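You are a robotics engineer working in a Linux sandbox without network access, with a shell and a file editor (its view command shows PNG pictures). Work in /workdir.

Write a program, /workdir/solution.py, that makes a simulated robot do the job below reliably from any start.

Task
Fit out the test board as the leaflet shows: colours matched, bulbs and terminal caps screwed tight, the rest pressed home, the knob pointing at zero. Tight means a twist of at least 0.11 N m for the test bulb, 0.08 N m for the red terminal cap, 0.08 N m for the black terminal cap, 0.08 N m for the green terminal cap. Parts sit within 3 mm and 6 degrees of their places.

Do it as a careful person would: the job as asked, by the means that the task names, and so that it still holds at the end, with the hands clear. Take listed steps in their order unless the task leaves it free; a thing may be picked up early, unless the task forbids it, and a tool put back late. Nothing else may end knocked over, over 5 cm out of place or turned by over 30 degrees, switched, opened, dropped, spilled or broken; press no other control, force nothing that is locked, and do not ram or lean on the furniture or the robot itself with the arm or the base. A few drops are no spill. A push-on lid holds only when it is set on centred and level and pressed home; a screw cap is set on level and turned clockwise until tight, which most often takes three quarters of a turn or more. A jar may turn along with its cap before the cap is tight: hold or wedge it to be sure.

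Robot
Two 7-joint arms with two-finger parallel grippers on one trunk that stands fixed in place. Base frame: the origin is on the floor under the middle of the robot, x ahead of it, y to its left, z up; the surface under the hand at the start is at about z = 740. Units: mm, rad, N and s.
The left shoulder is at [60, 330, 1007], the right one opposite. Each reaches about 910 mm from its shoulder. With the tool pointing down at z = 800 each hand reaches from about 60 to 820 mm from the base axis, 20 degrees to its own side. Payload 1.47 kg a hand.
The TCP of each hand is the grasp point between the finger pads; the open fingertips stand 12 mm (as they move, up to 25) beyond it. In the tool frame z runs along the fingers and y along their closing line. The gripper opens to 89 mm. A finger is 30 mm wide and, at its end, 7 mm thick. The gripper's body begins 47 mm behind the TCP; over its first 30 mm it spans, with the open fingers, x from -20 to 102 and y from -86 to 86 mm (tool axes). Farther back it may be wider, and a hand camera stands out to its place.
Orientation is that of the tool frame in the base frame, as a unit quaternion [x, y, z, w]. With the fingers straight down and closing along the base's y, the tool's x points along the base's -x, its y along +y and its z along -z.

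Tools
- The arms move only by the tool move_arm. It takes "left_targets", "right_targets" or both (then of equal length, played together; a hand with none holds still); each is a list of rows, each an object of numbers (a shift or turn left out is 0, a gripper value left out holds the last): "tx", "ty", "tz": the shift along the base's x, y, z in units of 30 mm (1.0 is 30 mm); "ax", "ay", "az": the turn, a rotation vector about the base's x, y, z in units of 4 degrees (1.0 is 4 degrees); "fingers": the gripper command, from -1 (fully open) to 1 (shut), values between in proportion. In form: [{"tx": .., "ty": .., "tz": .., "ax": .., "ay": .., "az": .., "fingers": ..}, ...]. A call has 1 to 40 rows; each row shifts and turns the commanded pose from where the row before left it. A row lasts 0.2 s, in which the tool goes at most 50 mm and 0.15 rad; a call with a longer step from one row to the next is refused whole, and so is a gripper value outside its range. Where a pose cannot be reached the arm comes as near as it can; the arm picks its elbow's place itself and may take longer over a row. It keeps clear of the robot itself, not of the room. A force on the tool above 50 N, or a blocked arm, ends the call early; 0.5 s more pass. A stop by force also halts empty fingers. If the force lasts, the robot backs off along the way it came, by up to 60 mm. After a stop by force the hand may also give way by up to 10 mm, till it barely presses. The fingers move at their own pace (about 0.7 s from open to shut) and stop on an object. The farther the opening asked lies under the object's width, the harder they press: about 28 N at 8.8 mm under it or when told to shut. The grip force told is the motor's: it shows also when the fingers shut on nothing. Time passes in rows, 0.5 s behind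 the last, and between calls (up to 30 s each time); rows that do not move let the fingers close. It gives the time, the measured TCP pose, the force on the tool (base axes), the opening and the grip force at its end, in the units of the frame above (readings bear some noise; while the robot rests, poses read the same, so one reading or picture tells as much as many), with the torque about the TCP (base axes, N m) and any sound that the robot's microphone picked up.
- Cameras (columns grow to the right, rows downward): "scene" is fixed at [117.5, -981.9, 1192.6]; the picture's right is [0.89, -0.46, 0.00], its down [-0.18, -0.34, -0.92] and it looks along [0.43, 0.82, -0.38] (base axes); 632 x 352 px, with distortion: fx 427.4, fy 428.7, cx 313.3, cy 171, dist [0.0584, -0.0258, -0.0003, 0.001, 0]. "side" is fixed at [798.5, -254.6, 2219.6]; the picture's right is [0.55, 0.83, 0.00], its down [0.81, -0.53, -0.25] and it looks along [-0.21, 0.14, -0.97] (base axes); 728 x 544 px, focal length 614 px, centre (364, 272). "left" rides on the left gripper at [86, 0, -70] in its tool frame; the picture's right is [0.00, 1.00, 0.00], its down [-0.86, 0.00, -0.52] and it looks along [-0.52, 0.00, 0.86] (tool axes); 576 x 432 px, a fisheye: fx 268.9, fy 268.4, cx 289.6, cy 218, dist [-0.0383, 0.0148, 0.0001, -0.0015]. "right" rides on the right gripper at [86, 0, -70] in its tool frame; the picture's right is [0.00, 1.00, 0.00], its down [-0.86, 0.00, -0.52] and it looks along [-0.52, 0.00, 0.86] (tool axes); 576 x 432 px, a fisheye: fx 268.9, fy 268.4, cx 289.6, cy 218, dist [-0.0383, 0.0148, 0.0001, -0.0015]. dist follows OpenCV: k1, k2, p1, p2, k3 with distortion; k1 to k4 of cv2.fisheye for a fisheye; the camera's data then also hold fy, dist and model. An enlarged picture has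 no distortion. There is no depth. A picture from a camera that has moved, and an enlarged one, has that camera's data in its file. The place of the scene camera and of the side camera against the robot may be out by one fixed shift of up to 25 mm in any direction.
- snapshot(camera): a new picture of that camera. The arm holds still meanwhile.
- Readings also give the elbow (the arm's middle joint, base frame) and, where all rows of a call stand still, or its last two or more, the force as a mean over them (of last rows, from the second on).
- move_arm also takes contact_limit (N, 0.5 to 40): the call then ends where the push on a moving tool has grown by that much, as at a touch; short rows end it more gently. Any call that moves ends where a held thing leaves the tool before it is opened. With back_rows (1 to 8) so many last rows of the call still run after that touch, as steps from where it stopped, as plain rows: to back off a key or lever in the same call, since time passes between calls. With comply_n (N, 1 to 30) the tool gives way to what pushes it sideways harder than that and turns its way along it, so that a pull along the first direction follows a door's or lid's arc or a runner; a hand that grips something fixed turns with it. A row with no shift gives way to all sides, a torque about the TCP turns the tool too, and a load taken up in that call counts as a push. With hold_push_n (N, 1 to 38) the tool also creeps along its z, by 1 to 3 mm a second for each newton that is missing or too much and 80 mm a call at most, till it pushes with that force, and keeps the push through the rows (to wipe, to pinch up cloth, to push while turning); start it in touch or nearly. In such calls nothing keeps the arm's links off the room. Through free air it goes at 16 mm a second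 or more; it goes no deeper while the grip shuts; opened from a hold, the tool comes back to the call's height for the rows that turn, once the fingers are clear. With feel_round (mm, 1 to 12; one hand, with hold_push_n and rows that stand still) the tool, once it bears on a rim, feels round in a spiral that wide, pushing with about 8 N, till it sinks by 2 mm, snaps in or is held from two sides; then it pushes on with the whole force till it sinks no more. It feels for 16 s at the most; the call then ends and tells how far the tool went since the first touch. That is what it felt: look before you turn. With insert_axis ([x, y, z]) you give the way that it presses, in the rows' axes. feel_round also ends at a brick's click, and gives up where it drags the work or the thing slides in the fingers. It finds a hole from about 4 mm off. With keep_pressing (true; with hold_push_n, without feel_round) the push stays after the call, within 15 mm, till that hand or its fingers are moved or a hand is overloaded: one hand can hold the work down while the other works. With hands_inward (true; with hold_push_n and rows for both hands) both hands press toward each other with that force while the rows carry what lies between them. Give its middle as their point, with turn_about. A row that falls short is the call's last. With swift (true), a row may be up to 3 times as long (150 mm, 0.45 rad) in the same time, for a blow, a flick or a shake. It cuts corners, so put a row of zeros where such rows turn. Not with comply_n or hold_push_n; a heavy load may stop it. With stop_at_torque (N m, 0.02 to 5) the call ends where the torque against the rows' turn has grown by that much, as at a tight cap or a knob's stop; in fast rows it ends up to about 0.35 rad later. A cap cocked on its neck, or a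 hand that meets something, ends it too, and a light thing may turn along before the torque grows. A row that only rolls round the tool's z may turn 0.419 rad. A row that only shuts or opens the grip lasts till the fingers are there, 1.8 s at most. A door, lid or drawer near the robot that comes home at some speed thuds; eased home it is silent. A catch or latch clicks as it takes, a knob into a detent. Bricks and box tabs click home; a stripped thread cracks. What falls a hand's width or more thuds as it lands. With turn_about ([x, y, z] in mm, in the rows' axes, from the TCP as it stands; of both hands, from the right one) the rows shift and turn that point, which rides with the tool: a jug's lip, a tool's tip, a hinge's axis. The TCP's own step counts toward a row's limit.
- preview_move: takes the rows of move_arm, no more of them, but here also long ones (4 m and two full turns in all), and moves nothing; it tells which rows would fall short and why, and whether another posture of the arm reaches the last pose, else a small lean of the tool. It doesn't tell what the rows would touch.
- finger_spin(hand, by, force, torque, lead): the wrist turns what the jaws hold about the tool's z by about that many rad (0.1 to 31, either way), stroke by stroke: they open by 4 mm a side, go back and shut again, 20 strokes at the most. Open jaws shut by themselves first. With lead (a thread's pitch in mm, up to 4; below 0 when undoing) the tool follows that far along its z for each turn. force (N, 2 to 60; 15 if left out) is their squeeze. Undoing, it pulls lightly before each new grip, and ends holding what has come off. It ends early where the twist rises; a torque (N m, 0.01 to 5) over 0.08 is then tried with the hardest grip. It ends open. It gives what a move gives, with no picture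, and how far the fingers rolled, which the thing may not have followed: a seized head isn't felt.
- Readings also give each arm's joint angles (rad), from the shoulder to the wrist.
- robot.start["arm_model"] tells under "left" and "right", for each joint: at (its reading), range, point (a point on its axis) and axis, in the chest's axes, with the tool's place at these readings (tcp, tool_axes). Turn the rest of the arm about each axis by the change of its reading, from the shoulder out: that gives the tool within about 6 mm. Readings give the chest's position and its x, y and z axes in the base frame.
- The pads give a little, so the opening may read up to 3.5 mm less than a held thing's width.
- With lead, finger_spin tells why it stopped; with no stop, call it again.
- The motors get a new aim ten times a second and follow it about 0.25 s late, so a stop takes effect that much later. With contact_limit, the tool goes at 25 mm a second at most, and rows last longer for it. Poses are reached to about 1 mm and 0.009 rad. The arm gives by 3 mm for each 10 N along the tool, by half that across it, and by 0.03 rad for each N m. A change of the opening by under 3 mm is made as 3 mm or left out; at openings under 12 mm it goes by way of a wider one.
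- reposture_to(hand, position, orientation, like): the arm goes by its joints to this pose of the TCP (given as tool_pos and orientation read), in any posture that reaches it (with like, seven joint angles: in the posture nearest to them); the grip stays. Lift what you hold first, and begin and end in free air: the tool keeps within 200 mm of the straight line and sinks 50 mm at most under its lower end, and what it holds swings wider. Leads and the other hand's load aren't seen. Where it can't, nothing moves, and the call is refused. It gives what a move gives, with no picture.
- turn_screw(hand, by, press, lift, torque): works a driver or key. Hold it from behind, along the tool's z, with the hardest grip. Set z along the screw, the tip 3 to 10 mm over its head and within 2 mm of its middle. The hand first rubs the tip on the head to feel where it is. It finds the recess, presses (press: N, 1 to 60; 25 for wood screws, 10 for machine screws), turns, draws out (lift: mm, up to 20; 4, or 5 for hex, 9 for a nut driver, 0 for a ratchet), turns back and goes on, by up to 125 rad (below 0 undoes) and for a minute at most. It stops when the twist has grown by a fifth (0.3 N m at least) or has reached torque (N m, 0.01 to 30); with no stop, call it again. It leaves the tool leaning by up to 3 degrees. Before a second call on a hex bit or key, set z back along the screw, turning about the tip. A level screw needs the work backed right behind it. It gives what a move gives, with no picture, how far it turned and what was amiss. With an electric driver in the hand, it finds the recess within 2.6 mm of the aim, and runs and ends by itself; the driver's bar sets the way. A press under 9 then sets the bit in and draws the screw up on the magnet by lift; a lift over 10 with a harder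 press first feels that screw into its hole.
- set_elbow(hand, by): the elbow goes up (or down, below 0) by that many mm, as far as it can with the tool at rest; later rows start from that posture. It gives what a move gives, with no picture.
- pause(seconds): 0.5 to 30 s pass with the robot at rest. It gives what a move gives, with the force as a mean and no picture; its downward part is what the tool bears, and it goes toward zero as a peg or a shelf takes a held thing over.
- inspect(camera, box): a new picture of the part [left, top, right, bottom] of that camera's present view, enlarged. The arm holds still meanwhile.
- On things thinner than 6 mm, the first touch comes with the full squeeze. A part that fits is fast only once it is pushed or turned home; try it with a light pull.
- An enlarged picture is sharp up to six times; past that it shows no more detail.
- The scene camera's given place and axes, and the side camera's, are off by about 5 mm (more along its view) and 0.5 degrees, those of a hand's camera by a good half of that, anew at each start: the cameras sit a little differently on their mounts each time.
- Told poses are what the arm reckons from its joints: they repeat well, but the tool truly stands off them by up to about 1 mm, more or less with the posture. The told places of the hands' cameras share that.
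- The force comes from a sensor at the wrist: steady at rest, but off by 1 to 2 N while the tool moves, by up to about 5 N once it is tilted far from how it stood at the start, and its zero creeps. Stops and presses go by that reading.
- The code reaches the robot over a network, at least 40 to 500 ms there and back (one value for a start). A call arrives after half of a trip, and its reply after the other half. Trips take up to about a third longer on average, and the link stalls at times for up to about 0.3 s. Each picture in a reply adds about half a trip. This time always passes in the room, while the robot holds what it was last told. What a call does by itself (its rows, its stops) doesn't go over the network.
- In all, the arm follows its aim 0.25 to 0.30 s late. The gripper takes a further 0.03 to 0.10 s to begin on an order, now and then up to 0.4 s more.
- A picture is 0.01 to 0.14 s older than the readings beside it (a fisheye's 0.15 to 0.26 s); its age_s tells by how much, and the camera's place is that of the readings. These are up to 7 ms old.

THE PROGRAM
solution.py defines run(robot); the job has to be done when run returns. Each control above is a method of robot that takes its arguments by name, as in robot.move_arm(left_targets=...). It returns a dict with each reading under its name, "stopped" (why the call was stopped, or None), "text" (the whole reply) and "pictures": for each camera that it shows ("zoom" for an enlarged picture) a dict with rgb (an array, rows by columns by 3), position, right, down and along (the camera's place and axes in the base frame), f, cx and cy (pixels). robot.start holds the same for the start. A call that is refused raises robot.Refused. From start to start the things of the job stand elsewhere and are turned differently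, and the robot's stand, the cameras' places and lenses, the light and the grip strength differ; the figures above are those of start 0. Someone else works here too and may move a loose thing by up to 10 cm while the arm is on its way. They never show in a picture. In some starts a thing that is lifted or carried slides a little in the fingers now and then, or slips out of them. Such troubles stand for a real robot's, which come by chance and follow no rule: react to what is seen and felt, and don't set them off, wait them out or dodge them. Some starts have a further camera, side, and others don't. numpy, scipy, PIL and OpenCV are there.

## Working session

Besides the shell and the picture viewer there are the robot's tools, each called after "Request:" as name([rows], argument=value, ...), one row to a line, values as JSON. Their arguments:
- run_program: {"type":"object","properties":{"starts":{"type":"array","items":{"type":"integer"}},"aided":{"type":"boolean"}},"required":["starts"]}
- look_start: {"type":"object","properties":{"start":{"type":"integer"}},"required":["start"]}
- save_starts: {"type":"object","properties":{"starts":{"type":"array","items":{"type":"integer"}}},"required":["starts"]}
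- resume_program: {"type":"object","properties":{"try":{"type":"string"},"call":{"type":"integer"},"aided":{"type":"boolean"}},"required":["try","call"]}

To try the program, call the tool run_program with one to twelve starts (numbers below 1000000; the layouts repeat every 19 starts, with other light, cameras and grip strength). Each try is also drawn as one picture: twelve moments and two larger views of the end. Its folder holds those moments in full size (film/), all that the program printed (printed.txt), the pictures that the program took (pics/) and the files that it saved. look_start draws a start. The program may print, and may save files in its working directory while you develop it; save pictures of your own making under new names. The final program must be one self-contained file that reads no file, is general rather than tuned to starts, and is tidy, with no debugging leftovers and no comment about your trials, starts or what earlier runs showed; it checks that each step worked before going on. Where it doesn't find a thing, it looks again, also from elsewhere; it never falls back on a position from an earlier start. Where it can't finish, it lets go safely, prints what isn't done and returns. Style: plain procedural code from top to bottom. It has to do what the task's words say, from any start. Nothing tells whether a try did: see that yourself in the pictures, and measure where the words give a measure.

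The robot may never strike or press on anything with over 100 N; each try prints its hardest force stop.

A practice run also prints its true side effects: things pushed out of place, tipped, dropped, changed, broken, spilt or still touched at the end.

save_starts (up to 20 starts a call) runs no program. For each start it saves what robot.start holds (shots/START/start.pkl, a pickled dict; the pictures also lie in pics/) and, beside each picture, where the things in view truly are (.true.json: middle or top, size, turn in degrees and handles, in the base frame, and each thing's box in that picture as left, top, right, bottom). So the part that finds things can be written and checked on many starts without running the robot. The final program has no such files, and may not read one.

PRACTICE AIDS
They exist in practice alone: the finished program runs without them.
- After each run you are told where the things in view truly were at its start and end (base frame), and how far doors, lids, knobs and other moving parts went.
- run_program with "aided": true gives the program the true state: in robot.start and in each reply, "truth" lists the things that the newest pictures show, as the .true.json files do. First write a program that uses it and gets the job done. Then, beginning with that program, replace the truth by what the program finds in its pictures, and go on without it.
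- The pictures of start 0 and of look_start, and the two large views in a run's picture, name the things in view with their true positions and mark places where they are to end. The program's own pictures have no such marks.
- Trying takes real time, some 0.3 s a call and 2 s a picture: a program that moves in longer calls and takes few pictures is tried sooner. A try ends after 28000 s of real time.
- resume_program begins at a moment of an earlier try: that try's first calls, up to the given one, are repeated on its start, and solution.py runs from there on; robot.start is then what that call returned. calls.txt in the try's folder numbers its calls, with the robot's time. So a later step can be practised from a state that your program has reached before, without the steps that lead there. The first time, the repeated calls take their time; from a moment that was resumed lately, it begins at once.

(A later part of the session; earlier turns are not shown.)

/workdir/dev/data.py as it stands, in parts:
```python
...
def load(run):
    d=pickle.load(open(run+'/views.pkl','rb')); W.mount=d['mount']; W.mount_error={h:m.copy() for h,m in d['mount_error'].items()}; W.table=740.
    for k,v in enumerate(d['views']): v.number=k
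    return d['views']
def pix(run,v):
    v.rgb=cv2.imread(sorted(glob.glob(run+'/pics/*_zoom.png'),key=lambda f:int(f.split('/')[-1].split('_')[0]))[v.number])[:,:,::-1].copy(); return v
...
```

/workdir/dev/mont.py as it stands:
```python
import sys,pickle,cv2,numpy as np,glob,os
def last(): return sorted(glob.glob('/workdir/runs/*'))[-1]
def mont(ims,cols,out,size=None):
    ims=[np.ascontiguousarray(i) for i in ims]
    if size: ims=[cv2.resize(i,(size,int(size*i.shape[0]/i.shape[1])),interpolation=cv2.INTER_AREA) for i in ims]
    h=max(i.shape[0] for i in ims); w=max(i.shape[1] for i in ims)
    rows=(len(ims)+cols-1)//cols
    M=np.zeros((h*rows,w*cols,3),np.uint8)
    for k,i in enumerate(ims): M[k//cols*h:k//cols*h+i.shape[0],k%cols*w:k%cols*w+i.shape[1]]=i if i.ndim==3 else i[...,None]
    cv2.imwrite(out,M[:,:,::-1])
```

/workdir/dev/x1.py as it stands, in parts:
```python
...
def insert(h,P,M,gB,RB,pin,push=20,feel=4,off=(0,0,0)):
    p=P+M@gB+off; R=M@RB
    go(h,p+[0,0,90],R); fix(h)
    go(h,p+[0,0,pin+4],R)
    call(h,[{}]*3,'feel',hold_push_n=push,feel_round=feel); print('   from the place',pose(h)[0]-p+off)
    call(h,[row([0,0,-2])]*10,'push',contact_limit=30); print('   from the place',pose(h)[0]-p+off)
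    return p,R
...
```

View /workdir/runs/034_start109/film.png

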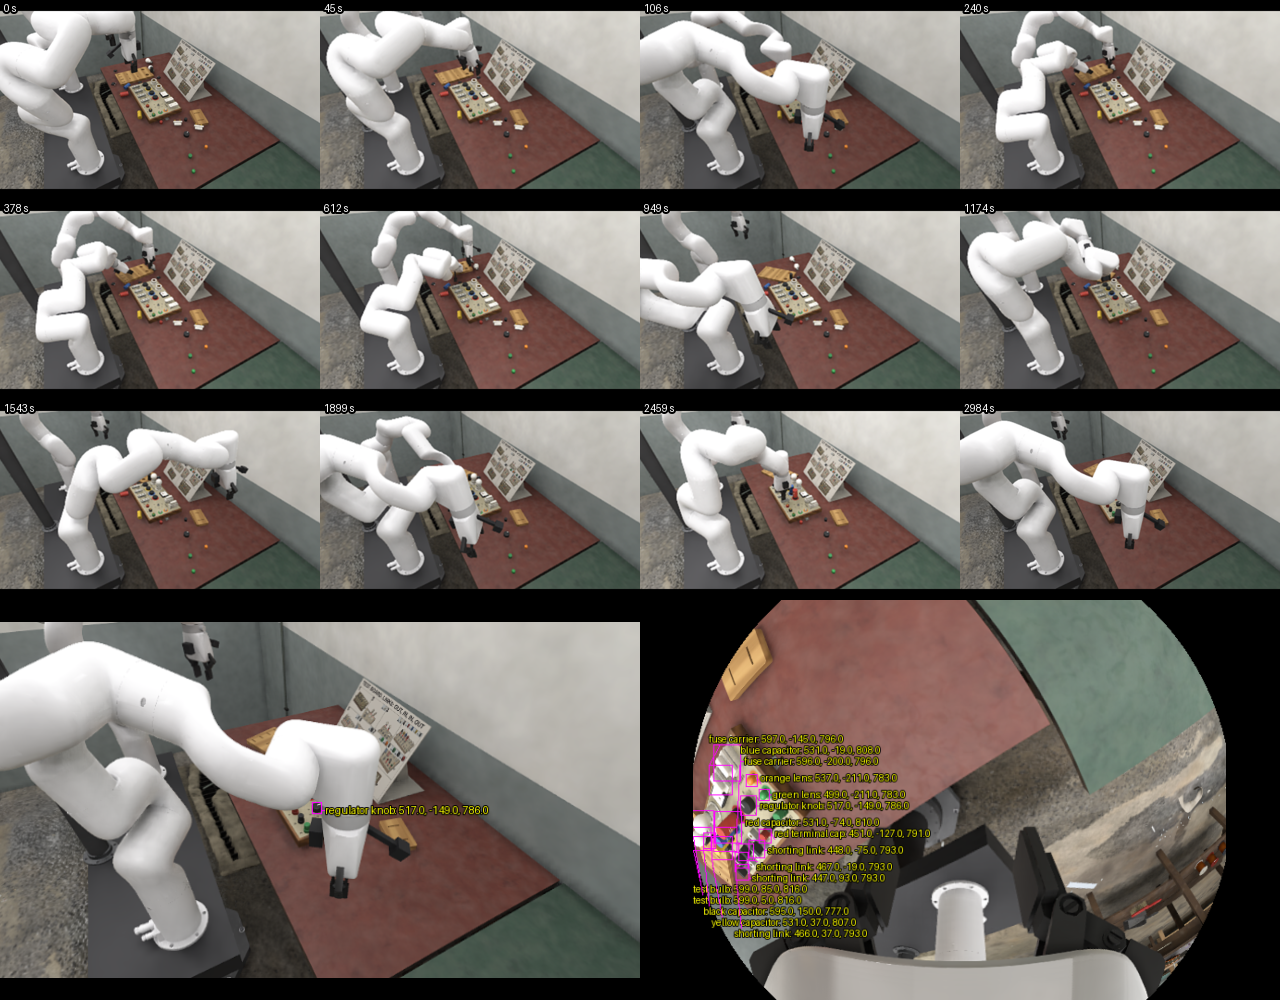

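```bash
cd /workdir && for r in 027 028 029 030; do echo == $r; ls runs/${r}_start71; cut -c1-190 runs/${r}_start71/printed.txt | head -26; done
```

```text
== 027
calls.txt
film
film.png
log.txt
printed.txt
solution.py
views.pkl
[[ 0.91  0.41 -0.01]
 [ 0.41 -0.91 -0.02]
 [-0.02  0.01 -1.  ]]
shut L [659.8 314.6 803.8] F [-2.5, 6.4, 0.9] T [0.23, 0.33, 0.22] w 24.9 R [544.8 288.4 785.2] F [-2.9, -1.7, 25.6] []
tilt 0 None L [661.4 309.  803.2] F [2.2, 5.0, -3.1] T [-0.3, -0.09, 0.1] w 25.2 R [546.6 286.5 785.2] F [-3.8, -4.5, 26.6] []
tilt 1 None L [661.8 304.8 805.4] F [0.4, 6.1, -1.5] T [-0.43, -0.15, 0.06] w 27.2 R [548.  285.2 785.4] F [-2.4, -5.7, 26.3] []
tilt 2 None L [662.1 301.2 807.7] F [-0.8, 6.8, 3.3] T [-0.21, 0.0, 0.11] w 28.0 R [548.5 284.7 785.4] F [-2.7, -7.4, 26.9] []
tilt 3 None L [662.4 298.6 808.5] F [-1.0, 7.1, 4.1] T [0.03, -0.01, 0.18] w 28.8 R [548.7 284.6 785.2] F [-1.7, -7.0, 26.2] []
tilt 4 None L [662.2 295.9 808.7] F [-0.9, 9.0, 5.2] T [-0.08, -0.04, 0.31] w 29.1 R [548.8 284.6 785.2] F [-1.8, -6.9, 26.3] []
tilt 5 None L [662.4 293.9 808.4] F [-1.1, 11.1, 6.8] T [-0.04, -0.09, 0.27] w 29.7 R [548.8 284.6 785.2] F [-1.9, -7.3, 26.2] []
tilt 6 None L [662.5 291.2 808.2] F [-3.1, 12.8, 9.7] T [-0.01, -0.05, 0.35] w 30.5 R [548.8 284.6 785.2] F [-1.8, -7.0, 26.2] []
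tilt 7 None L [662.8 289.3 807.9] F [-1.3, 14.0, 9.6] T [-0.06, -0.14, 0.28] w 30.8 R [548.8 284.5 785.2] F [-1.9, -7.5, 26.3] []
tilt 8 None L [662.6 287.6 806.8] F [-5.2, 17.6, 12.4] T [-0.88, -0.1, 0.09] w 31.1 R [548.8 284.5 785.2] F [-1.7, -7.1, 25.9] []
tilt 9 None L [663.9 283.8 805.5] F [-1.7, 17.2, 13.7] T [-0.65, 0.01, 0.18] w 31.9 R [549.1 284.3 785.2] F [-1.4, -7.1, 25.9] []
cpu 1
== 028
calls.txt
film
film.png
log.txt
printed.txt
solution.py
views.pkl
shut L [660.6 312.8 804. ] F [-1.6, 4.5, 0.6] T [0.21, 0.25, 0.24] w 24.9 R [548.6 288.4 785.1] F [0.5, -0.5, 27.5] []
push 0 None L [664.2 304.5 805.1] F [-5.5, 11.0, -2.8] T [0.29, 0.25, 0.23] w 24.9 R [551.3 284.4 785.1] F [0.1, -7.0, 28.9] []
wait L [664.6 304.2 805.8] F [-6.0, 11.3, -1.4] T [0.14, 0.2, 0.05] w 24.9 R [551.5 284.2 785.1] F [0.9, -6.0, 28.4] []
push 1 None L [656.4 315.5 806.9] F [8.5, -7.3, -8.9] T [-0.16, -0.22, 0.09] w 24.9 R [548.1 290.2 785.1] F [-0.2, 1.3, 27.2] []
wait L [656.1 315.6 807.2] F [7.5, -7.9, -7.7] T [-0.19, -0.16, 0.08] w 24.9 R [548.1 290.2 785.1] F [-0.2, 1.5, 27.0] []
push 2 None L [664.5 303.1 808. ] F [-7.8, 9.6, 0.5] T [0.28, 0.37, 0.2] w 24.9 R [552.  284.1 785.2] F [0.1, -8.1, 29.4] []
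wait L [665.4 303.1 808.7] F [-7.0, 10.3, -0.4] T [0.16, 0.2, 0.09] w 24.9 R [552.  284.1 785.2] F [1.4, -6.5, 28.4] []
push 3 None L [657.5 315.5 809.4] F [8.0, -8.1, -4.5] T [-0.22, -0.28, 0.07] w 24.9 R [548.3 290.1 785.2] F [0.9, 2.2, 26.7] []
wait L [657.1 315.4 809.5] F [7.2, -8.0, -3.9] T [-0.27, -0.23, 0.08] w 24.9 R [548.3 290.1 785.2] F [0.9, 2.4, 26.9] []
push 4 None L [665.1 303.6 809.7] F [-8.1, 9.1, 2.7] T [0.4, 0.38, 0.2] w 24.9 R [552.  284.5 785.3] F [1.2, -6.4, 29.0] []
wait L [666.2 303.8 810.2] F [-6.0, 10.5, 4.9] T [0.71, 0.31, 0.11] w 24.9 R [552.1 284.5 785.3] F [1.2, -6.2, 28.9] []
push 5 None L [657.8 315.  810.5] F [8.2, -7.8, -3.0] T [-0.25, -0.23, 0.1] w 24.9 R [548.6 290.  785.3] F [1.3, 2.3, 27.0] []
wait L [657.4 314.9 810.6] F [7.0, -8.0, -2.3] T [-0.25, -0.24, 0.1] w 24.9 R [548.6 290.  785.3] F [1.3, 2.4, 26.8] []
cpu 1
== 029
calls.txt
film
film.png
printed.txt
solution.py
views.pkl
shut 253.2 L [660.6 312.8 804. ] F [-1.6, 4.5, 0.6] T [0.21, 0.25, 0.24] w 24.9 R [548.6 288.4 785.1] F [0.5, -0.5, 27.5] []
rock 0 None 261.5 L [659.7 309.5 805.6] F [-1.1, 3.0, -9.6] T [0.01, 0.15, 0.11] w 24.9 R [548.7 288.2 785.1] F [-0.4, -1.7, 28.1] []
rock 1 None 270.0 L [659.2 308.7 807.3] F [-1.6, 0.8, -14.9] T [-0.04, 0.25, 0.09] w 24.9 R [548.1 288.7 785.1] F [-1.1, -1.5, 28.3] []
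rock 2 None 278.3 L [659.4 308.5 810.3] F [-3.6, 0.6, -10.5] T [-0.14, 0.25, -0.08] w 24.9 R [549.2 287.8 785.4] F [-0.2, -1.7, 28.1] []
rock 3 None 286.7 L [661.2 309.9 811.8] F [-2.3, 1.9, -3.3] T [-0.1, 0.2, -0.08] w 24.9 R [550.5 287.5 785.1] F [1.8, -1.2, 27.4] []
rock 4 None 295.0 L [659.7 310.1 814.7] F [-3.0, 1.2, -4.4] T [-0.04, 0.23, -0.11] w 24.9 R [550.7 287.9 785.1] F [2.2, 0.0, 27.1] []
rock 5 None 303.3 L [661.7 310.6 821. ] F [-0.7, 3.2, 1.5] T [0.04, 0.1, -0.11] w 24.9 R [549.7 287.9 785.1] F [0.5, -1.6, 27.7] []
rock 6 None 311.6 L [661.9 308.1 824.7] F [2.6, -0.2, -2.9] T [-0.14, -0.13, -0.18] w 24.9 R [547.2 290.6 785.2] F [-1.2, 1.2, 27.6] []
rock 7 None 320.0 L [661.5 308.4 828.7] F [0.6, 1.5, -2.4] T [-0.09, -0.02, -0.18] w 24.9 R [547.2 290.7 785.2] F [-0.9, 1.2, 27.4] []
cpu 1
== 030
calls.txt
film
film.png
printed.txt
solution.py
views.pkl
rock 0 None 261.2 L [658.2 309.5 808.1] F [-1.2, 2.3, -17.8] T [-0.01, 0.19, 0.12] w 24.9 R [548.2 288.2 785.1] F [-1.4, -2.5, 28.6] []
   try 263.1 L [658.2 309.5 811.7] F [-0.3, 2.7, -21.5] T [-0.03, 0.18, 0.13] w 24.9 R [548.3 288.1 787.1] F [-2.7, -4.2, 31.2] []
rock 1 None 279.1 L [656.9 309.1 809.8] F [-2.2, 0.9, -15.9] T [-0.06, 0.24, 0.1] w 24.9 R [548.  289.1 785.1] F [-1.1, -0.6, 27.8] []
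   try 280.8 L [656.9 309.3 812.9] F [0.3, -0.1, -21.4] T [-0.12, 0.07, 0.11] w 24.9 R [547.7 289.2 787.1] F [-2.4, -2.0, 30.3] []
rock 2 None 296.9 L [657.  308.2 809.7] F [-0.9, -0.8, -18.0] T [-0.2, 0.14, 0.1] w 24.9 R [547.6 289.2 785.2] F [-1.6, -0.9, 28.3] []
   try 298.6 L [657.  309.  813.9] F [0.6, 0.7, -21.3] T [-0.18, 0.04, 0.09] w 24.9 R [547.5 289.7 787.6] F [-2.7, -1.8, 30.7] []
rock 3 None 314.8 L [655.8 310.8 808.7] F [-1.9, 1.1, -17.4] T [-0.11, 0.2, 0.09] w 24.9 R [546.7 290.2 785.2] F [-2.1, 0.6, 27.9] []
   try 316.5 L [655.4 310.7 812.7] F [0.9, 2.1, -21.7] T [-0.14, 0.08, 0.08] w 24.9 R [546.3 290.2 787.5] F [-4.0, -1.6, 30.9] []
rock 4 None 332.3 L [655.  310.1 809.1] F [-0.7, 1.2, -16.6] T [-0.09, 0.15, 0.12] w 24.9 R [547.3 290.4 785.2] F [-1.6, 0.3, 27.9] []
   try 334.0 L [654.9 310.  812.7] F [1.2, 1.9, -21.6] T [-0.08, 0.12, 0.12] w 24.9 R [547.  290.3 787. ] F [-3.2, -1.2, 30.4] []
rock 5 None 349.3 L [656.  309.7 808.6] F [-2.1, 0.8, -16.5] T [-0.08, 0.19, 0.13] w 24.9 R [548.  289.6 785.4] F [-1.3, -0.1, 27.9] []
   try 351.0 L [655.8 309.9 811.6] F [0.8, 1.9, -21.3] T [-0.1, 0.09, 0.11] w 24.9 R [547.6 289.6 787. ] F [-2.6, -1.9, 30.4] []
rock 6 None 367.4 L [656.9 309.8 811.8] F [-3.8, -0.1, -22.0] T [-0.13, 0.23, 0.2] w 24.9 R [547.5 289.9 788. ] F [-3.1, -1.6, 31.0] []
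   try 369.2 L [656.7 310.3 815.8] F [-3.0, 0.3, -24.0] T [-0.15, 0.22, 0.2] w 24.9 R [547.4 290.2 790.1] F [-4.0, -2.6, 33.5] []
rock 7 None 385.5 L [658.1 308.3 813.8] F [0.4, 0.6, -0.2] T [-0.12, 0.05, 0.03] w 24.9 R [550.5 286.1 785.3] F [0.0, -4.6, 28.4] []
   try 387.2 L [658.6 308.7 819.8] F [0.1, 0.2, -0.2] T [-0.05, 0.01, 0.03] w 24.9 R [550.4 286.1 785.3] F [0.0, -4.7, 28.5] []
cpu 1
```

```bash
cd /workdir && sed -n 68,92p runs/034_start109/calls.txt | tr '\n' ';'; python3 - <<'EOF'
import sys; sys.path.insert(0,'/workdir/dev')
from data import *
run='runs/034_start109'; V=load(run)
ims=[]
for v in V:
    if 75<=v.call<=86:
        pix(run,v); ims.append(cv2.resize(v.rgb,(440,440)))
mont(ims,4,'/workdir/pics/a.png')
EOF
```

```text
68 106.0 s reposture_to;69 106.2 s inspect;70 109.8 s reposture_to;71 141.3 s move_arm;72 144.0 s reposture_to;73 146.2 s reposture_to;74 150.8 s move_arm;75 152.1 s move_arm;76 153.5 s move_arm;77 154.8 s move_arm;78 157.6 s reposture_to;79 157.8 s inspect;80 160.9 s move_arm;81 161.1 s inspect;82 162.9 s move_arm;83 163.1 s inspect;84 172.9 s move_arm;85 174.5 s reposture_to;86 174.7 s inspect;87 179.7 s move_arm;88 181.8 s move_arm;89 189.8 s move_arm;90 191.1 s move_arm;91 193.2 s move_arm;92 194.6 s move_arm;
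```

View /workdir/pics/a.png

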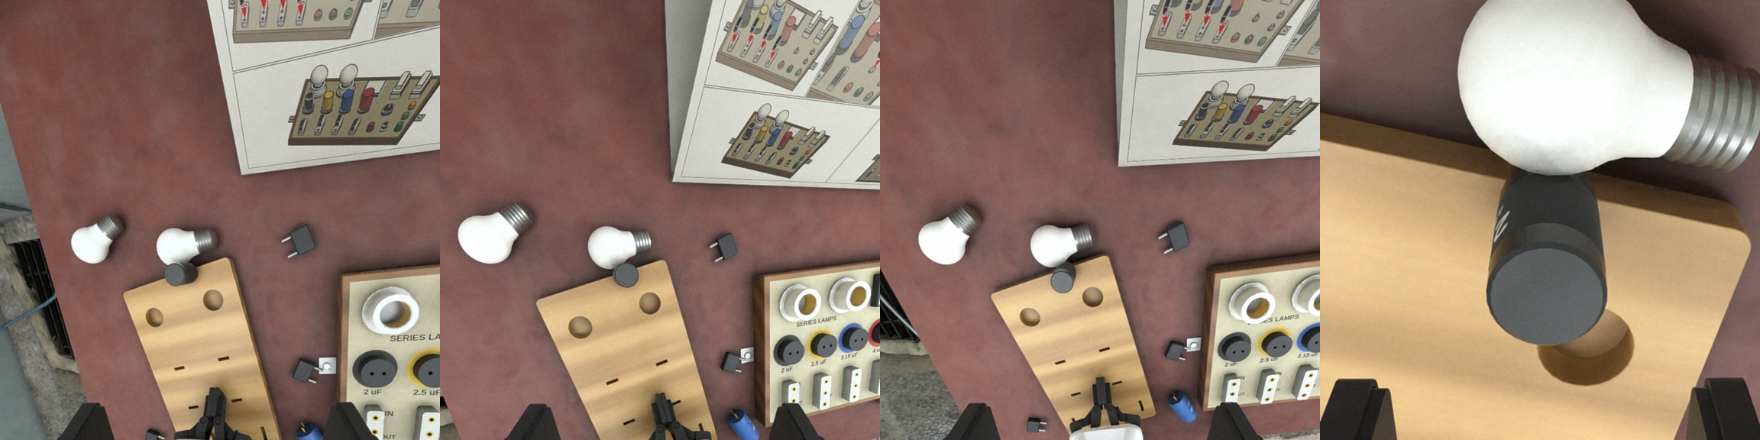

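```bash
cd /workdir; ls; ls dev dev/src; wc -l dev/src/*.py; cat dev/src/i_work.py
```

```text
dev
pics
runs
shots
solution.py
start0
views.pkl
dev:
at.py
ba.py
boretest.py
build.py
cal0.pkl
cam0.py
capfit.py
data.py
dbg.py
dbg_leg.py
drops.py
dry.py
dryall.sh
e1.py
e2.py
e3.py
e4.py
e5.py
e6.py
e7.py
ends.py
ev.py
evalall.sh
evaldet.py
evaldrop.py
evalplan.py
fake.py
kin.py
lenstest.py
lg.sh
mont.py
pinset.py
pintest.py
pm.py
scene0.pkl
scene1.pkl
scene10.pkl
scene11.pkl
scene12.pkl
scene13.pkl
scene14.pkl
scene15.pkl
scene16.pkl
scene17.pkl
scene18.pkl
scene2.pkl
scene3.pkl
scene4.pkl
scene5.pkl
scene6.pkl
scene7.pkl
scene8.pkl
scene9.pkl
shapefit.py
show.py
sk.py
smallset.py
smalltest.py
src
src_016
src_022
src_025
src_031
src_034
st.py
stack.py
t1.py
t2.py
t3.py
topview.py
x0.py
x1.py

dev/src:
a_base.py
b_shapes.py
c_motion.py
d_views.py
e_scene.py
f_fit.py
g_find.py
h_plan.py
i_work.py
   169 dev/src/a_base.py
   172 dev/src/b_shapes.py
   291 dev/src/c_motion.py
    95 dev/src/d_views.py
   233 dev/src/e_scene.py
   177 dev/src/f_fit.py
   282 dev/src/g_find.py
   293 dev/src/h_plan.py
   574 dev/src/i_work.py
  2286 total


# ---------------------------------------------------------------- keeping track of the parts

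def missing_kinds():
    return [kind for kind in KINDS
            for _ in range(sum(k is kind for k, _ in STEPS) - sum(part.kind is kind for part in world.parts))]


def forget(part):
    world.parts = [other for other in world.parts if other is not part]
    world.held = {hand: None if held is part else held for hand, held in world.held.items()}
    redraw()


def lose(part, spot, why):
    """Gives up what is known of a part; the surroundings of the spot will be looked at next."""
    forget(part)
    world.to_look_at.append(np.r_[spot[:2], world.table])
    raise Setback("the " + part.kind.name + " " + why)


def take_stock(views):
    """Brings the list of loose parts up to date with new views."""
    views = [view for view in views if view is not None]
    for part in loose_parts():
        showing = views_of([view for view in views if shows(view, middle(part), part.kind.radius)], middle(part), 0)
        if len(showing) > 1:
            place, fit = settle(part, showing)
            log("  stock", part.kind.name, middle(part), part.fit, fit, apart(place, part.pose))  #DBG
            if fit < 0.7 * min(part.fit, 1):
                forget(part)
    world.parts += detect(views, missing_kinds(), world.parts)
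    redraw()


def look_round(spot, hands=HANDS):
    """Looks at a spot from three sides; again more aslant, where less gleams, if a part is still missing."""
    for slant in (0.25, 0.75):
        take_stock([look(spot, 190, 330, slant * side - Z, hands) for side in (Y, -Y, -X)])
        if not missing_kinds():
            return


def survey_again():
    world.survey_due, views = False, survey()
    map_fixtures(views)
    take_stock(views)


# ---------------------------------------------------------------- picking up and laying down

def withdraw(hand, vector):
    """Moves a hand straight out of a tight spot. After a push the arm may need to be told twice."""
    goal = shift(vector) @ tool(hand)
    if straight(hand, goal, 15) is None and not close(tool(hand), goal, 4, 5):
        straight(hand, goal, 15)


def shuts_on(hand, width):
    return -4.5 < set_fingers(hand, 0) - width < 2.5


def take(hand, part, own, grip_pose, use):
    """Notes that a hand, meant to be at grip_pose, has shut on a part whose pose was own; the pads centre it."""
    off = apply(inverse(tool(hand)), grip_pose[:3, 3]) * [1, 0, 1]
    part.grip[hand] = shift(off) @ inverse(grip_pose) @ own
    part.pose, part.use, part.width = None, use, opening(hand)
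    world.held[hand] = part
    redraw()


def check_held(hand):
    part = world.held[hand]
    if opening(hand) < min(part.width - 6, 5):
        lose(part, tool(hand)[:3, 3], "slipped out of the fingers")


def along_pads(grip, measured, pivot):
    """Of a measured change of grip, only what the pads allow: a slide along them and a swivel between them."""
    slide = (apply(measured @ inverse(grip), pivot) - pivot) * [1, 0, 1]
    return shift(pivot + slide) @ turn(Y, np.degrees(twist(grip, measured)[1])) @ shift(-pivot) @ grip


def check_grip(hand, cameras):
    """Measures how a part sits in a hand with the cameras of these hands. One alone only tells of a clear slide."""
    part, place, both = world.held[hand], tool(hand), len(cameras) > 1
    kind, grip = part.kind, part.grip[hand]
    views = [photo(camera, apply(place @ grip, kind.middle), kind.radius + 12) for camera in cameras]
    check_held(hand)
    points, sights = apply(grip, kind.points), [(view, place) for view in views]
    pinched = points[(np.abs(points[:, 0]) < 15) & (points[:, 2] < tip(part.width))]
    downward = unit(-place[2, :3] * [1, 0, 1] + 0.01 * Z)
    axes = frame(np.cross(Y, downward), downward, pinched.mean(0) * [1, 0, 1] if len(pinched) else tip(part.width) * Z)
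    measured, fit = refine(kind, grip, sights, axes, (2 if both else 0.4, 0.5, 2.5, 0.7, 3, 0.7))
    if fit < 0.9:
        wider = refine(kind, grip, sights, axes, (5 if both else 1, 0.5, 6, 1, 12, 1))
        measured, fit = wider if wider[1] > fit + 0.08 else (measured, fit)
    if not both:
        measured = along_pads(grip, measured, axes[:3, 3])
    elif kind.family == "capacitor":
        measured = inverse(place) @ find_pins(kind, place @ measured, views, 7 if part.use == "axial" else np.inf)
    if kind.family in ("cap", "knob"):
        measured = inverse(place) @ find_bore(kind, place @ measured, views)
    change = apply(measured, kind.bottom * Z) - apply(grip, kind.bottom * Z)
    slid = np.linalg.norm(change) > 2 or measured[:3, 2] @ grip[:3, 2] < np.cos(np.radians(6))
    log("  grip", kind.name, hand, len(cameras), "fit", fit, "foot moved", change, "turned", np.degrees(twist(grip, measured)), "SLID" * bool(slid))  #DBG
    event("grip", kind=kind.name, views=[v.number for v in views], before=tool(hand) @ grip, pose=tool(hand) @ measured, fit=fit)  #DBG
    clear = fit > (0.42 if kind is BULB else 0.5)
    if clear and (both or slid):
        part.grip[hand] = measured
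    if both and not clear or part.grip[hand][:3, 2] @ grip[:3, 2] < 0:
        part.use = "carry"
        raise Setback("the " + kind.name + " is not held as it should be")
    if kind is KNOB and part.use == "axial":
        part.grip[hand] = inverse(place) @ aim_pointer(place @ part.grip[hand], views[0])


def recognise(part, view):
    """Checks in a close view that a part lies where it was, and corrects its pose."""
    place, fit = examine(part, [view])
    log("  hover", part.kind.name, "fit", part.fit, fit, "moved", apply(place, part.kind.middle) - middle(part), np.degrees(twist(part.pose, place)))  #DBG
    event("hover", kind=part.kind.name, views=[view.number], before=part.pose, pose=place, fit=fit)  #DBG
    if fit < 0.55:
        lose(part, middle(part), "is not where it was")
    part.pose = place


def work_loose(hand, place, gap):
    """Rocks a gripped part under a pull, again and again with a fresh grip. Gives whether it comes free."""
    unladen = force_on(hand)[2]
    for rise in np.minimum(np.arange(16), 7):
        if nudge(hand, 10 * Z, *np.outer([1, 0, 0, -1, -1, 0, 0, 1] * 4, 18 * place[:3, 1]), 4 * Z):
            return False
        log("  rocked", tool(hand)[:3, 3], force_on(hand), force_on(OTHER[hand]))  #DBG
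        if force_on(hand)[2] > unladen - 2:
            return True
        nudge(hand, -10 * Z)
        set_fingers(hand, gap)
        withdraw(hand, 10 * Z)
        approach(hand, shift(rise * Z) @ place, -Z)
        set_fingers(hand, 0)
    return False


def pick_up(grasp, stuck=False):
    part, hand, planned = grasp.part, grasp.hand, squared(grasp.part)
    log("PICK", part.kind.name, hand, grasp.use, middle(part), "cost", float(grasp.cost), "z", (planned @ grasp.tool)[:3, 2], "w", float(grasp.width), float(grasp.gap))  #DBG
    redraw()
    travel(hand, planned @ grasp.tool @ shift(-STANDOFF * Z), grasp.gap)
    recognise(part, photo(hand, middle(part), part.kind.radius + 20))
    place = part.pose @ facing(part.kind, part.pose, planned[:3, 0]) @ grasp.tool
    redraw([part])
    room = finger_room(place, grasp.width)
    if not close(place, planned @ grasp.tool, *((1.5, 2.5) if room is None else (15, 15))):
        raise Setback("the " + part.kind.name + " has to be taken otherwise")
    gap = grasp.gap if room is None else room[1]
    if abs(gap - opening(hand)) > 2:
        set_fingers(hand, gap)
    unladen, spot, part.shown = force_on(hand)[2], middle(part), False
    if approach(hand, place, place[:3, 2]) < 2.5 and shuts_on(hand, grasp.width):
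        take(hand, part, part.pose, place, grasp.use)
        if not stuck or work_loose(hand, place, gap):
            withdraw(hand, 60 * Z)
        check_held(hand)
        if force_on(hand)[2] > unladen - 6 and tool(hand)[2, 3] > place[2, 3] + 40:
            return
        approach(hand, place, -Z)
    world.failed_grasps.append(place)
    set_fingers(hand, gap)
    withdraw(hand, -STANDOFF * place[:3, 2])
    lose(part, spot, "could not be picked up")


def pull_out(planned):
    """Picks up a part that sticks in a rack while the other hand holds the rack down."""
    redraw()
    kind, hand, place = planned.part.kind, OTHER[planned.hand], steadying(planned)
    log("HOLD", None if place is None else place[:3, 2:].T)  #DBG
    if place is None:
        world.failed_grasps.append(squared(planned.part) @ planned.tool)
        raise Setback("the rack of the " + kind.name + " cannot be held")
    travel(hand, shift(STANDOFF * Z) @ place, 0)
    unladen = force_on(hand)[2]
    try:
        approach(hand, shift(-5 * Z) @ place, -Z, slowly=9)
        for _ in range(6):
            if force_on(hand)[2] < unladen + 25:
                nudge(hand, -7 * Z)
        look_round(middle(planned.part), [planned.hand])
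        redraw(loose_parts(kind))
        options = [grasp for part in loose_parts(kind) for grasp in grasps(planned.hand, part, "axial")]
        if not options or not close(tool(hand), place, 25, 10):
            raise Setback("the " + kind.name + " has to be taken otherwise")
        pick_up(min(options, key=lambda grasp: grasp.cost + apart(grasp.tool, planned.tool)[1] / 10), stuck=True)
    finally:
        withdraw(hand, (STANDOFF + 25) * Z)


def drag(grasp):
    """Presses lightly on a part with the shut fingertips and slides it over the table."""
    part, hand = grasp.part, grasp.hand
    log("DRAG", part.kind.name, hand, middle(part), grasp.way, grasp.place[:3, 2])  #DBG
    redraw()
    travel(hand, shift(STANDOFF * Z) @ grasp.place, 0)
    if 1 < approach(hand, shift(-5 * Z) @ grasp.place, -Z, limit=3, slowly=9) < 9:
        follow(hand, between(tool(hand), shift(grasp.way) @ tool(hand), 2.5), hold_push_n=4)
    withdraw(hand, STANDOFF * Z)
    lose(part, middle(part), "had to be dragged free")


def let_go(hand, gap, own):
    """Opens a hand; its part then has the given pose."""
    world.held[hand].pose, world.held[hand] = own, None
    set_fingers(hand, gap)
    redraw()


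def put_down(hand):
    """Lays a hand's part on the bare table, where it is easy to take again."""
    part = world.held[hand]
    check_grip(hand, [hand])
    own = None if part.setbacks > 4 else better_place(part.kind, hand, part.grip[hand], part.width, tool(hand)[:3, 3])
    if own is None:
        own = any_place(part.kind, hand, part.grip[hand], tool(hand)[:3, 3])
    log("PUT", part.kind.name, hand, own[:3, 3], "z", (own @ inverse(part.grip[hand]))[:3, 2])  #DBG
    travel(hand, shift(55 * Z) @ own @ inverse(part.grip[hand]))
    check_grip(hand, [hand])
    lowest = apply(tool(hand) @ part.grip[hand], part.kind.corners)[:, 2].min()
    place = shift((world.table - lowest - 2) * Z) @ tool(hand)
    # A part that has swivelled in the fingers touches early, but gives way at a second touch.
    down = any(approach(hand, place, -Z, limit=4, slowly=7) < 10 for _ in range(4))
    check_held(hand)
    if not down:
        withdraw(hand, 50 * Z)
        world.to_look_at.append(np.r_[apply(own, part.kind.middle)[:2], world.table])
        raise Setback("something is in the way of the " + part.kind.name)
    let_go(hand, part.width + 16, own)
    withdraw(hand, 20 * Z - 40 * place[:3, 2])


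# ---------------------------------------------------------------- from hand to hand

MEETING = np.array([430.0, 0, 915])


def presented(giver):
    """A held part's pose in its hand, rolled so that its x points where the hand that holds it sideways is."""
    part = world.held[giver]
    return part.grip[giver] @ facing(part.kind, part.grip[giver], -Z if part.use == "side" else X)


def receiving(giver):
    """The tool pose and opening with which the other hand takes a part, clear of the giver's fingers."""
    part, own = world.held[giver], presented(giver)
    pads = apply(inverse(own), pad_points(round(part.width)))
    taken = pads[np.abs(pads[:, 0]) < 18, 2]
    if part.use != "axial":
        tips = shift(taken.max(initial=part.kind.hold - 2.5) * Z + 2.5 * Z) @ FROM_ABOVE
    else:
        tips = shift(taken.min(initial=part.kind.shank + 2.5) * Z - 17.5 * Z) @ SIDEWAYS @ shift(4.4 * Z)
    grip, width = gripped(part.kind, tips)
    return tool(giver) @ own @ inverse(grip), width


def present(giver):
    """Brings both hands together, at right angles or face to face, and measures the grip with both cameras."""
    use = world.held[giver].use
    across = SIDE[OTHER[giver] if use == "axial" else giver] * Y
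    own = frame(X + Z, -across, MEETING + 45 * Z) if use == "foot" else frame(Z + across, Z - across, MEETING)
    travel(giver, own @ inverse(presented(giver)))
    check_held(giver)
    place, width = receiving(giver)
    travel(OTHER[giver], place @ shift(-80 * Z), max(width + 18, 40))
    check_grip(giver, [giver, OTHER[giver]])
    world.held[giver].shown = True


def hand_over(giver):
    """Passes a part from a hand that holds it by the shank to one that takes it from the top, or back."""
    part, taker = world.held[giver], OTHER[giver]
    log("PASS", part.kind.name, giver, part.use)  #DBG
    present(giver)
    place, width = receiving(giver)
    own, given_width = tool(giver) @ part.grip[giver], part.width
    if width < 8 or approach(taker, place, place[:3, 2]) > 2.5 or not shuts_on(taker, width):
        set_fingers(taker, width + 18)
        withdraw(taker, -80 * place[:3, 2])
        raise Setback("the " + part.kind.name + " could not be passed on")
    take(taker, part, own, place, "side" if part.use == "axial" else "axial")
    let_go(giver, given_width + 20, None)
    withdraw(giver, -70 * tool(giver)[:3, 2])
    check_grip(taker, [taker, giver])


# ---------------------------------------------------------------- setting parts in

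PITCH = {"bulb": 3.6, "cap": 1.0}
TWIST = {"bulb": 0.15, "cap": 0.12}
LEAST_ROLL = 12.0  # rad; a thread that gets tight sooner is cocked
HEIGHT_DOUBT = 4.0  # by which a height felt with an arm may be out
PUSH = {"fuse": 24, "capacitor": 24, "link": 12, "knob": 8, "lens": 6, "bulb": 5, "cap": 5}  # with the part in the grip
GIVE_UP, GIVE_OUT = 0.85, 0.27  # mm by which an arm gives for each newton that it bears


def height_over(hand, seat):
    return (tool(hand) @ world.held[hand].grip[hand] - seat)[2, 3]


def force_on(hand):
    return np.array(world.readings[hand + "_ft_force"])


def nudge(hand, *vectors, **options):
    """Shifts a hand's aim by one step after the other. Returns why it was stopped, or None."""
    rows = [dict(zip(("tx", "ty", "tz"), (vector / 30).tolist())) for vector in vectors]
    return call("move_arm", **{hand + "_targets": rows + [{}, {}]}, **options)["stopped"]


def snapped():
    """Whether something has snapped in, and has not popped out again."""
    return [sound for sound in world.sounds if sound in ("snap", "pop")][-1:] == ["snap"]


def sink(hand, goal, force, pinned=False):
    """Pushes a hand down step by step till it is as low as a point, bears with this force or something snaps.

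    The hand keeps over the point till it first bears, and from then on gives way sideways, unless it is pinned.
    """
    zero, aim = force_on(hand), tool(hand)[:3, 3]
    inward = unit((SHOULDER[hand] - goal) * [1, 1, 0])
    push, lean, guided, world.sounds = 0 * Z, 0.0, False, []
    for _ in range(24):
        bearing, miss = pinned or push[2] > 1.5, goal - tool(hand)[:3, 3]
        guided = not pinned and (guided or bearing)
        stride = min(4 if bearing else 2.5, GIVE_UP * (force + 2 - push[2]))
        more_lean = bearing * GIVE_OUT * (push[2] + stride / GIVE_UP) - lean
        aside = more_lean * inward + (0.2 * push * bearing + 0.7 * miss * (not guided)) * [1, 1, 0]
        if nudge(hand, aside - stride * Z) if push[2] < 26 else nudge(hand, aside, hold_push_n=min(push[2] + 8, 38)):
            return  # stopped, and so eased already
        aim, lean, push = aim + aside - stride * Z, lean + more_lean, force_on(hand) - zero
        log("     sink", float(stride), tool(hand)[:3, 3] - goal, "F", push, world.sounds)  #DBG
        if push[2] > force or tool(hand)[2, 3] < goal[2] or snapped():
            break
    nudge(hand, np.clip(tool(hand)[:3, 3] - aim, -15, 42))
    log("     eased", tool(hand)[:3, 3] - goal, "F", force_on(hand) - zero, world.sounds)  #DBG


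def lead_in(hand, seat):
    """Sets a held part into its seat, feeling for the way if it must. Gives whether it sits there."""
    part = world.held[hand]
    kind, place = part.kind, seat @ inverse(part.grip[hand])
    well_in = kind.rim - (4 if kind.family in PITCH else 2.5)
    if approach(hand, shift((kind.rim + 3) * Z) @ place, -Z) > 5:
        return False
    log("  over", (tool(hand) - place)[:3, 3])  #DBG
    sink(hand, place[:3, 3] - 2.5 * Z, min(PUSH[kind.family], 12))
    if not snapped() and height_over(hand, seat) > (kind.rim - 1 if kind.family == "capacitor" else well_in):
        nudge(hand, 0 * Z, hold_push_n=10, feel_round=3 if kind.small or part.setbacks else 2, insert_axis=[0, 0, -1])
        log("  felt", (tool(hand) - place)[:3, 3], world.sounds)  #DBG
    if not snapped() and PUSH[kind.family] > 12 and height_over(hand, seat) < kind.rim - 0.6:
        sink(hand, np.r_[tool(hand)[:2, 3], place[2, 3] - 2.5], PUSH[kind.family])
    if snapped():
        return True
    check_grip(hand, [hand])
    height = height_over(hand, seat)
    log("  sits", float(height), apart(tool(hand) @ part.grip[hand], shift(height * Z) @ seat))  #DBG
    return height < well_in and close(tool(hand) @ part.grip[hand], shift(height * Z) @ seat, 4.5, 4 if kind is KNOB else 8)


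def touch_top(hand, kind, seat):
    """Feels for a part's top with the shut fingertips. Gives by how much it stands higher than when it is home."""
    on_top = frame(tool(hand)[:3, 0], -Z, seat[:3, 3] + (kind.top + tip(0) + 0.4) * Z)
    straight(hand, shift((kind.rim + 6) * Z) @ on_top, 15)
    set_fingers(hand, 0)
    approach(hand, shift(-7 * Z) @ on_top, -Z, limit=4, slowly=kind.rim + 8)
    log("  touch at", float((tool(hand) - on_top)[2, 3]), world.sounds)  #DBG
    return (tool(hand) - on_top)[2, 3]


def press_home(hand, kind, seat):
    """Presses a part home unless it has snapped in already. Gives whether it is fast, and its height."""
    height = touch_top(hand, kind, seat)
    home = tool(hand)[:3, 3] - height * Z
    if not snapped() and height > -HEIGHT_DOUBT:
        sink(hand, home - HEIGHT_DOUBT * Z, 37.2, pinned=True)
        height = tool(hand)[2, 3] - home[2]
        if snapped() and height > HEIGHT_DOUBT:
            height = touch_top(hand, kind, seat)
    return snapped(), height


def screw_tight(hand, kind, seat):
    """Screws a part down, and off again unless it gets tight after all its turns. Gives whether it is, and its height."""
    gap, rolled, tight = opening(hand), 0.0, False
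    for _ in range(6):
        if not tight and rolled < 40:
            text = call("finger_spin", hand=hand, by=22, force=15, torque=TWIST[kind.family], lead=PITCH[kind.family])["text"]
            rolled += sum(map(float, re.findall(r"fingers rolled: (-?[\d.]+)", text)))
            tight = "rose to the torque" in text
    fast = tight and rolled > LEAST_ROLL
    if not fast:
        call("finger_spin", hand=hand, by=-min(rolled + 4, 25), force=15, torque=0.3, lead=-PITCH[kind.family])
        set_fingers(hand, gap)
    return fast, touch_top(hand, kind, seat)


def turn_to_zero(hand, seat):
    """Turns the knob till its pointer is seen to stand at zero. Gives whether it does."""
    for _ in range(8):
        set_fingers(hand, 50)
        error = twist(aim_pointer(seat, photo(hand, apply(seat, KNOB.middle), KNOB.radius + 12)), seat)[2]
        log("  pointer off", float(np.degrees(error)))  #DBG
        if abs(error) < np.radians(3.5):
            return True
        place = frame(tool(hand)[:3, 0], -Z, apply(seat, (KNOB.hold + tip(32)) * Z))
        approach(hand, place, -Z)
        set_fingers(hand, 0)
        follow(hand, between(tool(hand), tool(hand) @ turn(Z, -np.degrees(error)), 5), stop_at_torque=0.2)
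        set_fingers(hand, 50)
        withdraw(hand, 50 * Z)
    return False


def set_in(hand):
    """Brings a part held from the top to its seat and makes it fast there."""
    part = world.held[hand]
    kind = part.kind
    way = seating(kind, hand, part.grip[hand], part.width)
    if way is None:
        part.setbacks += 2
        raise Setback("the " + kind.name + " cannot be set in as it is held")
    seat = way[1]
    log("SET", kind.name, hand, seat[:3, 3], "cost", float(way[0]))  #DBG
    travel(hand, shift(45 * Z) @ seat @ inverse(part.grip[hand]))
    check_grip(hand, [hand])
    room = finger_room(seat @ inverse(part.grip[hand]), part.width)
    gap = part.width + 8 if room is None else room[1]
    if not lead_in(hand, seat):
        withdraw(hand, 45 * Z)
        part.shown = False
        raise Setback("the " + kind.name + " did not go in")
    on_axis = frame(tool(hand)[:3, 0], -Z, [*(tool(hand) @ part.grip[hand])[:2, 3], tool(hand)[2, 3]])
    let_go(hand, gap, seat)
    if kind.family in PITCH:
        straight(hand, on_axis, 3)
    fast, height = (screw_tight if kind.family in PITCH else press_home)(hand, kind, seat)
    withdraw(hand, 40 * Z)
    if height < -HEIGHT_DOUBT:
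        lose(part, seat[:3, 3], "is not in its seat")
    part.done = fast and height < HEIGHT_DOUBT
    if not part.done:
        part.pose = shift(height * Z) @ seat
        part.setbacks += 1
        raise Setback("the " + kind.name + " is not fast in its seat")
    if kind is KNOB and not turn_to_zero(hand, seat):
        world.not_done.append("the knob's pointer")
    set_fingers(hand, 60)  #DBG
    view = photo(hand, middle(part), part.kind.radius + 15)  #DBG
    place, fit = refine(part.kind, seat, [(view, np.eye(4))], seat, (0.5, 0.5, 3, 1, 1, 2))  #DBG
    place = aim_pointer(place, view) if part.kind is KNOB else place  #DBG
    log("  seated", part.kind.name, fit, (place - seat)[:3, 3], np.degrees(twist(seat, place)))  #DBG
    event("seated", kind=part.kind.name, views=[view.number], before=seat, pose=place, fit=fit)  #DBG


# ---------------------------------------------------------------- the job

def holding_hand():
    return next((hand for hand in HANDS if world.held[hand] is not None), None)


def on_its_pins(part):
    return part.kind.family == "capacitor" and part.pose[2, 2] > 0.7 and not on_board(part.pose[:3, 3])


def fetch(kind):
    """Picks up a part of this kind, or clears the way for that."""
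    grasp = choose_grasp(kind)
    if grasp is None:
        part = loose_parts(kind)[0]
        lose(part, middle(part), "cannot be reached")
    if grasp.use == "drag":
        drag(grasp)
    elif on_its_pins(grasp.part) and world.racks and grasp.part.pose[2, 3] > world.table + 13:
        pull_out(grasp)
    else:
        pick_up(grasp)


def advance(kind):
    """Takes the next step toward having a part of this kind in its seat. Gives whether it is there."""
    hand = holding_hand()
    if hand is not None:
        part = world.held[hand]
        check_held(hand)
        unwanted = part.kind is not kind or part.use == "carry" or part.setbacks > 2
        if unwanted and (part.use != "axial" or part.kind.small or part.setbacks > 4):
            put_down(hand)
            part.setbacks = 0
        elif unwanted or part.use != "axial":
            hand_over(hand)
        elif not part.shown and (part.kind.family == "capacitor" or part.setbacks > 0):
            present(hand)
        else:
            set_in(hand)
            return True
    elif world.to_look_at:
        look_round(world.to_look_at.pop())
    elif world.survey_due or not loose_parts(kind):
        survey_again()
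    else:
        fetch(kind)
    return False


def make_safe():
    """Takes the next step toward laying down any capacitor that stands on its pins, where it may topple
    or work a rack out of place. Gives whether none stands."""
    standing = list(filter(on_its_pins, loose_parts()))
    if holding_hand() or world.to_look_at:
        return advance(None)
    if standing:
        world.survey_due = True
        fetch(standing[0].kind)
    return not standing


def persist(step, *arguments):
    """Takes steps toward an aim until it is reached or too much has gone wrong. Gives whether it is reached."""
    setbacks, last_survey = 0, world.surveys + 4
    for _ in range(80):
        try:
            if step(*arguments):
                return True
        except (Setback, ValueError) as setback:  # the second comes of a picture that offers nothing to fit
            print("Setback:", setback)
            log("SETBACK", setback, "" if isinstance(setback, Setback) else traceback.format_exc())  #DBG
            setbacks += 1
            world.survey_due |= setbacks % 4 == 0
            if holding_hand():
                world.held[holding_hand()].setbacks += 1
        if setbacks > 14 or world.surveys >= last_survey:
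            break
    return False


def hands_clear():
    """Lays down whatever is still held and takes both hands away from the table."""
    for hand in HANDS * 3:
        try:
            if world.held[hand] is not None:
                put_down(hand)
            rest(hand)
        except Setback as setback:
            print("Setback:", setback)
            if world.held[hand] is not None:
                world.held[hand].setbacks = 9


def run(robot):
    begin(robot)
    try:
        take_stock(get_bearings())
    except Setback as setback:
        print("Nothing is done:", setback)
        return
    world.survey_due = bool(missing_kinds())
    persist(make_safe)
    while world.steps:
        if not persist(advance, world.steps[0][0]):
            world.not_done.append(world.steps[0][0].name)
        world.steps.pop(0)
    hands_clear()
    print("Not done: " + ", ".join(world.not_done) if world.not_done else "The board is fitted out.")
```

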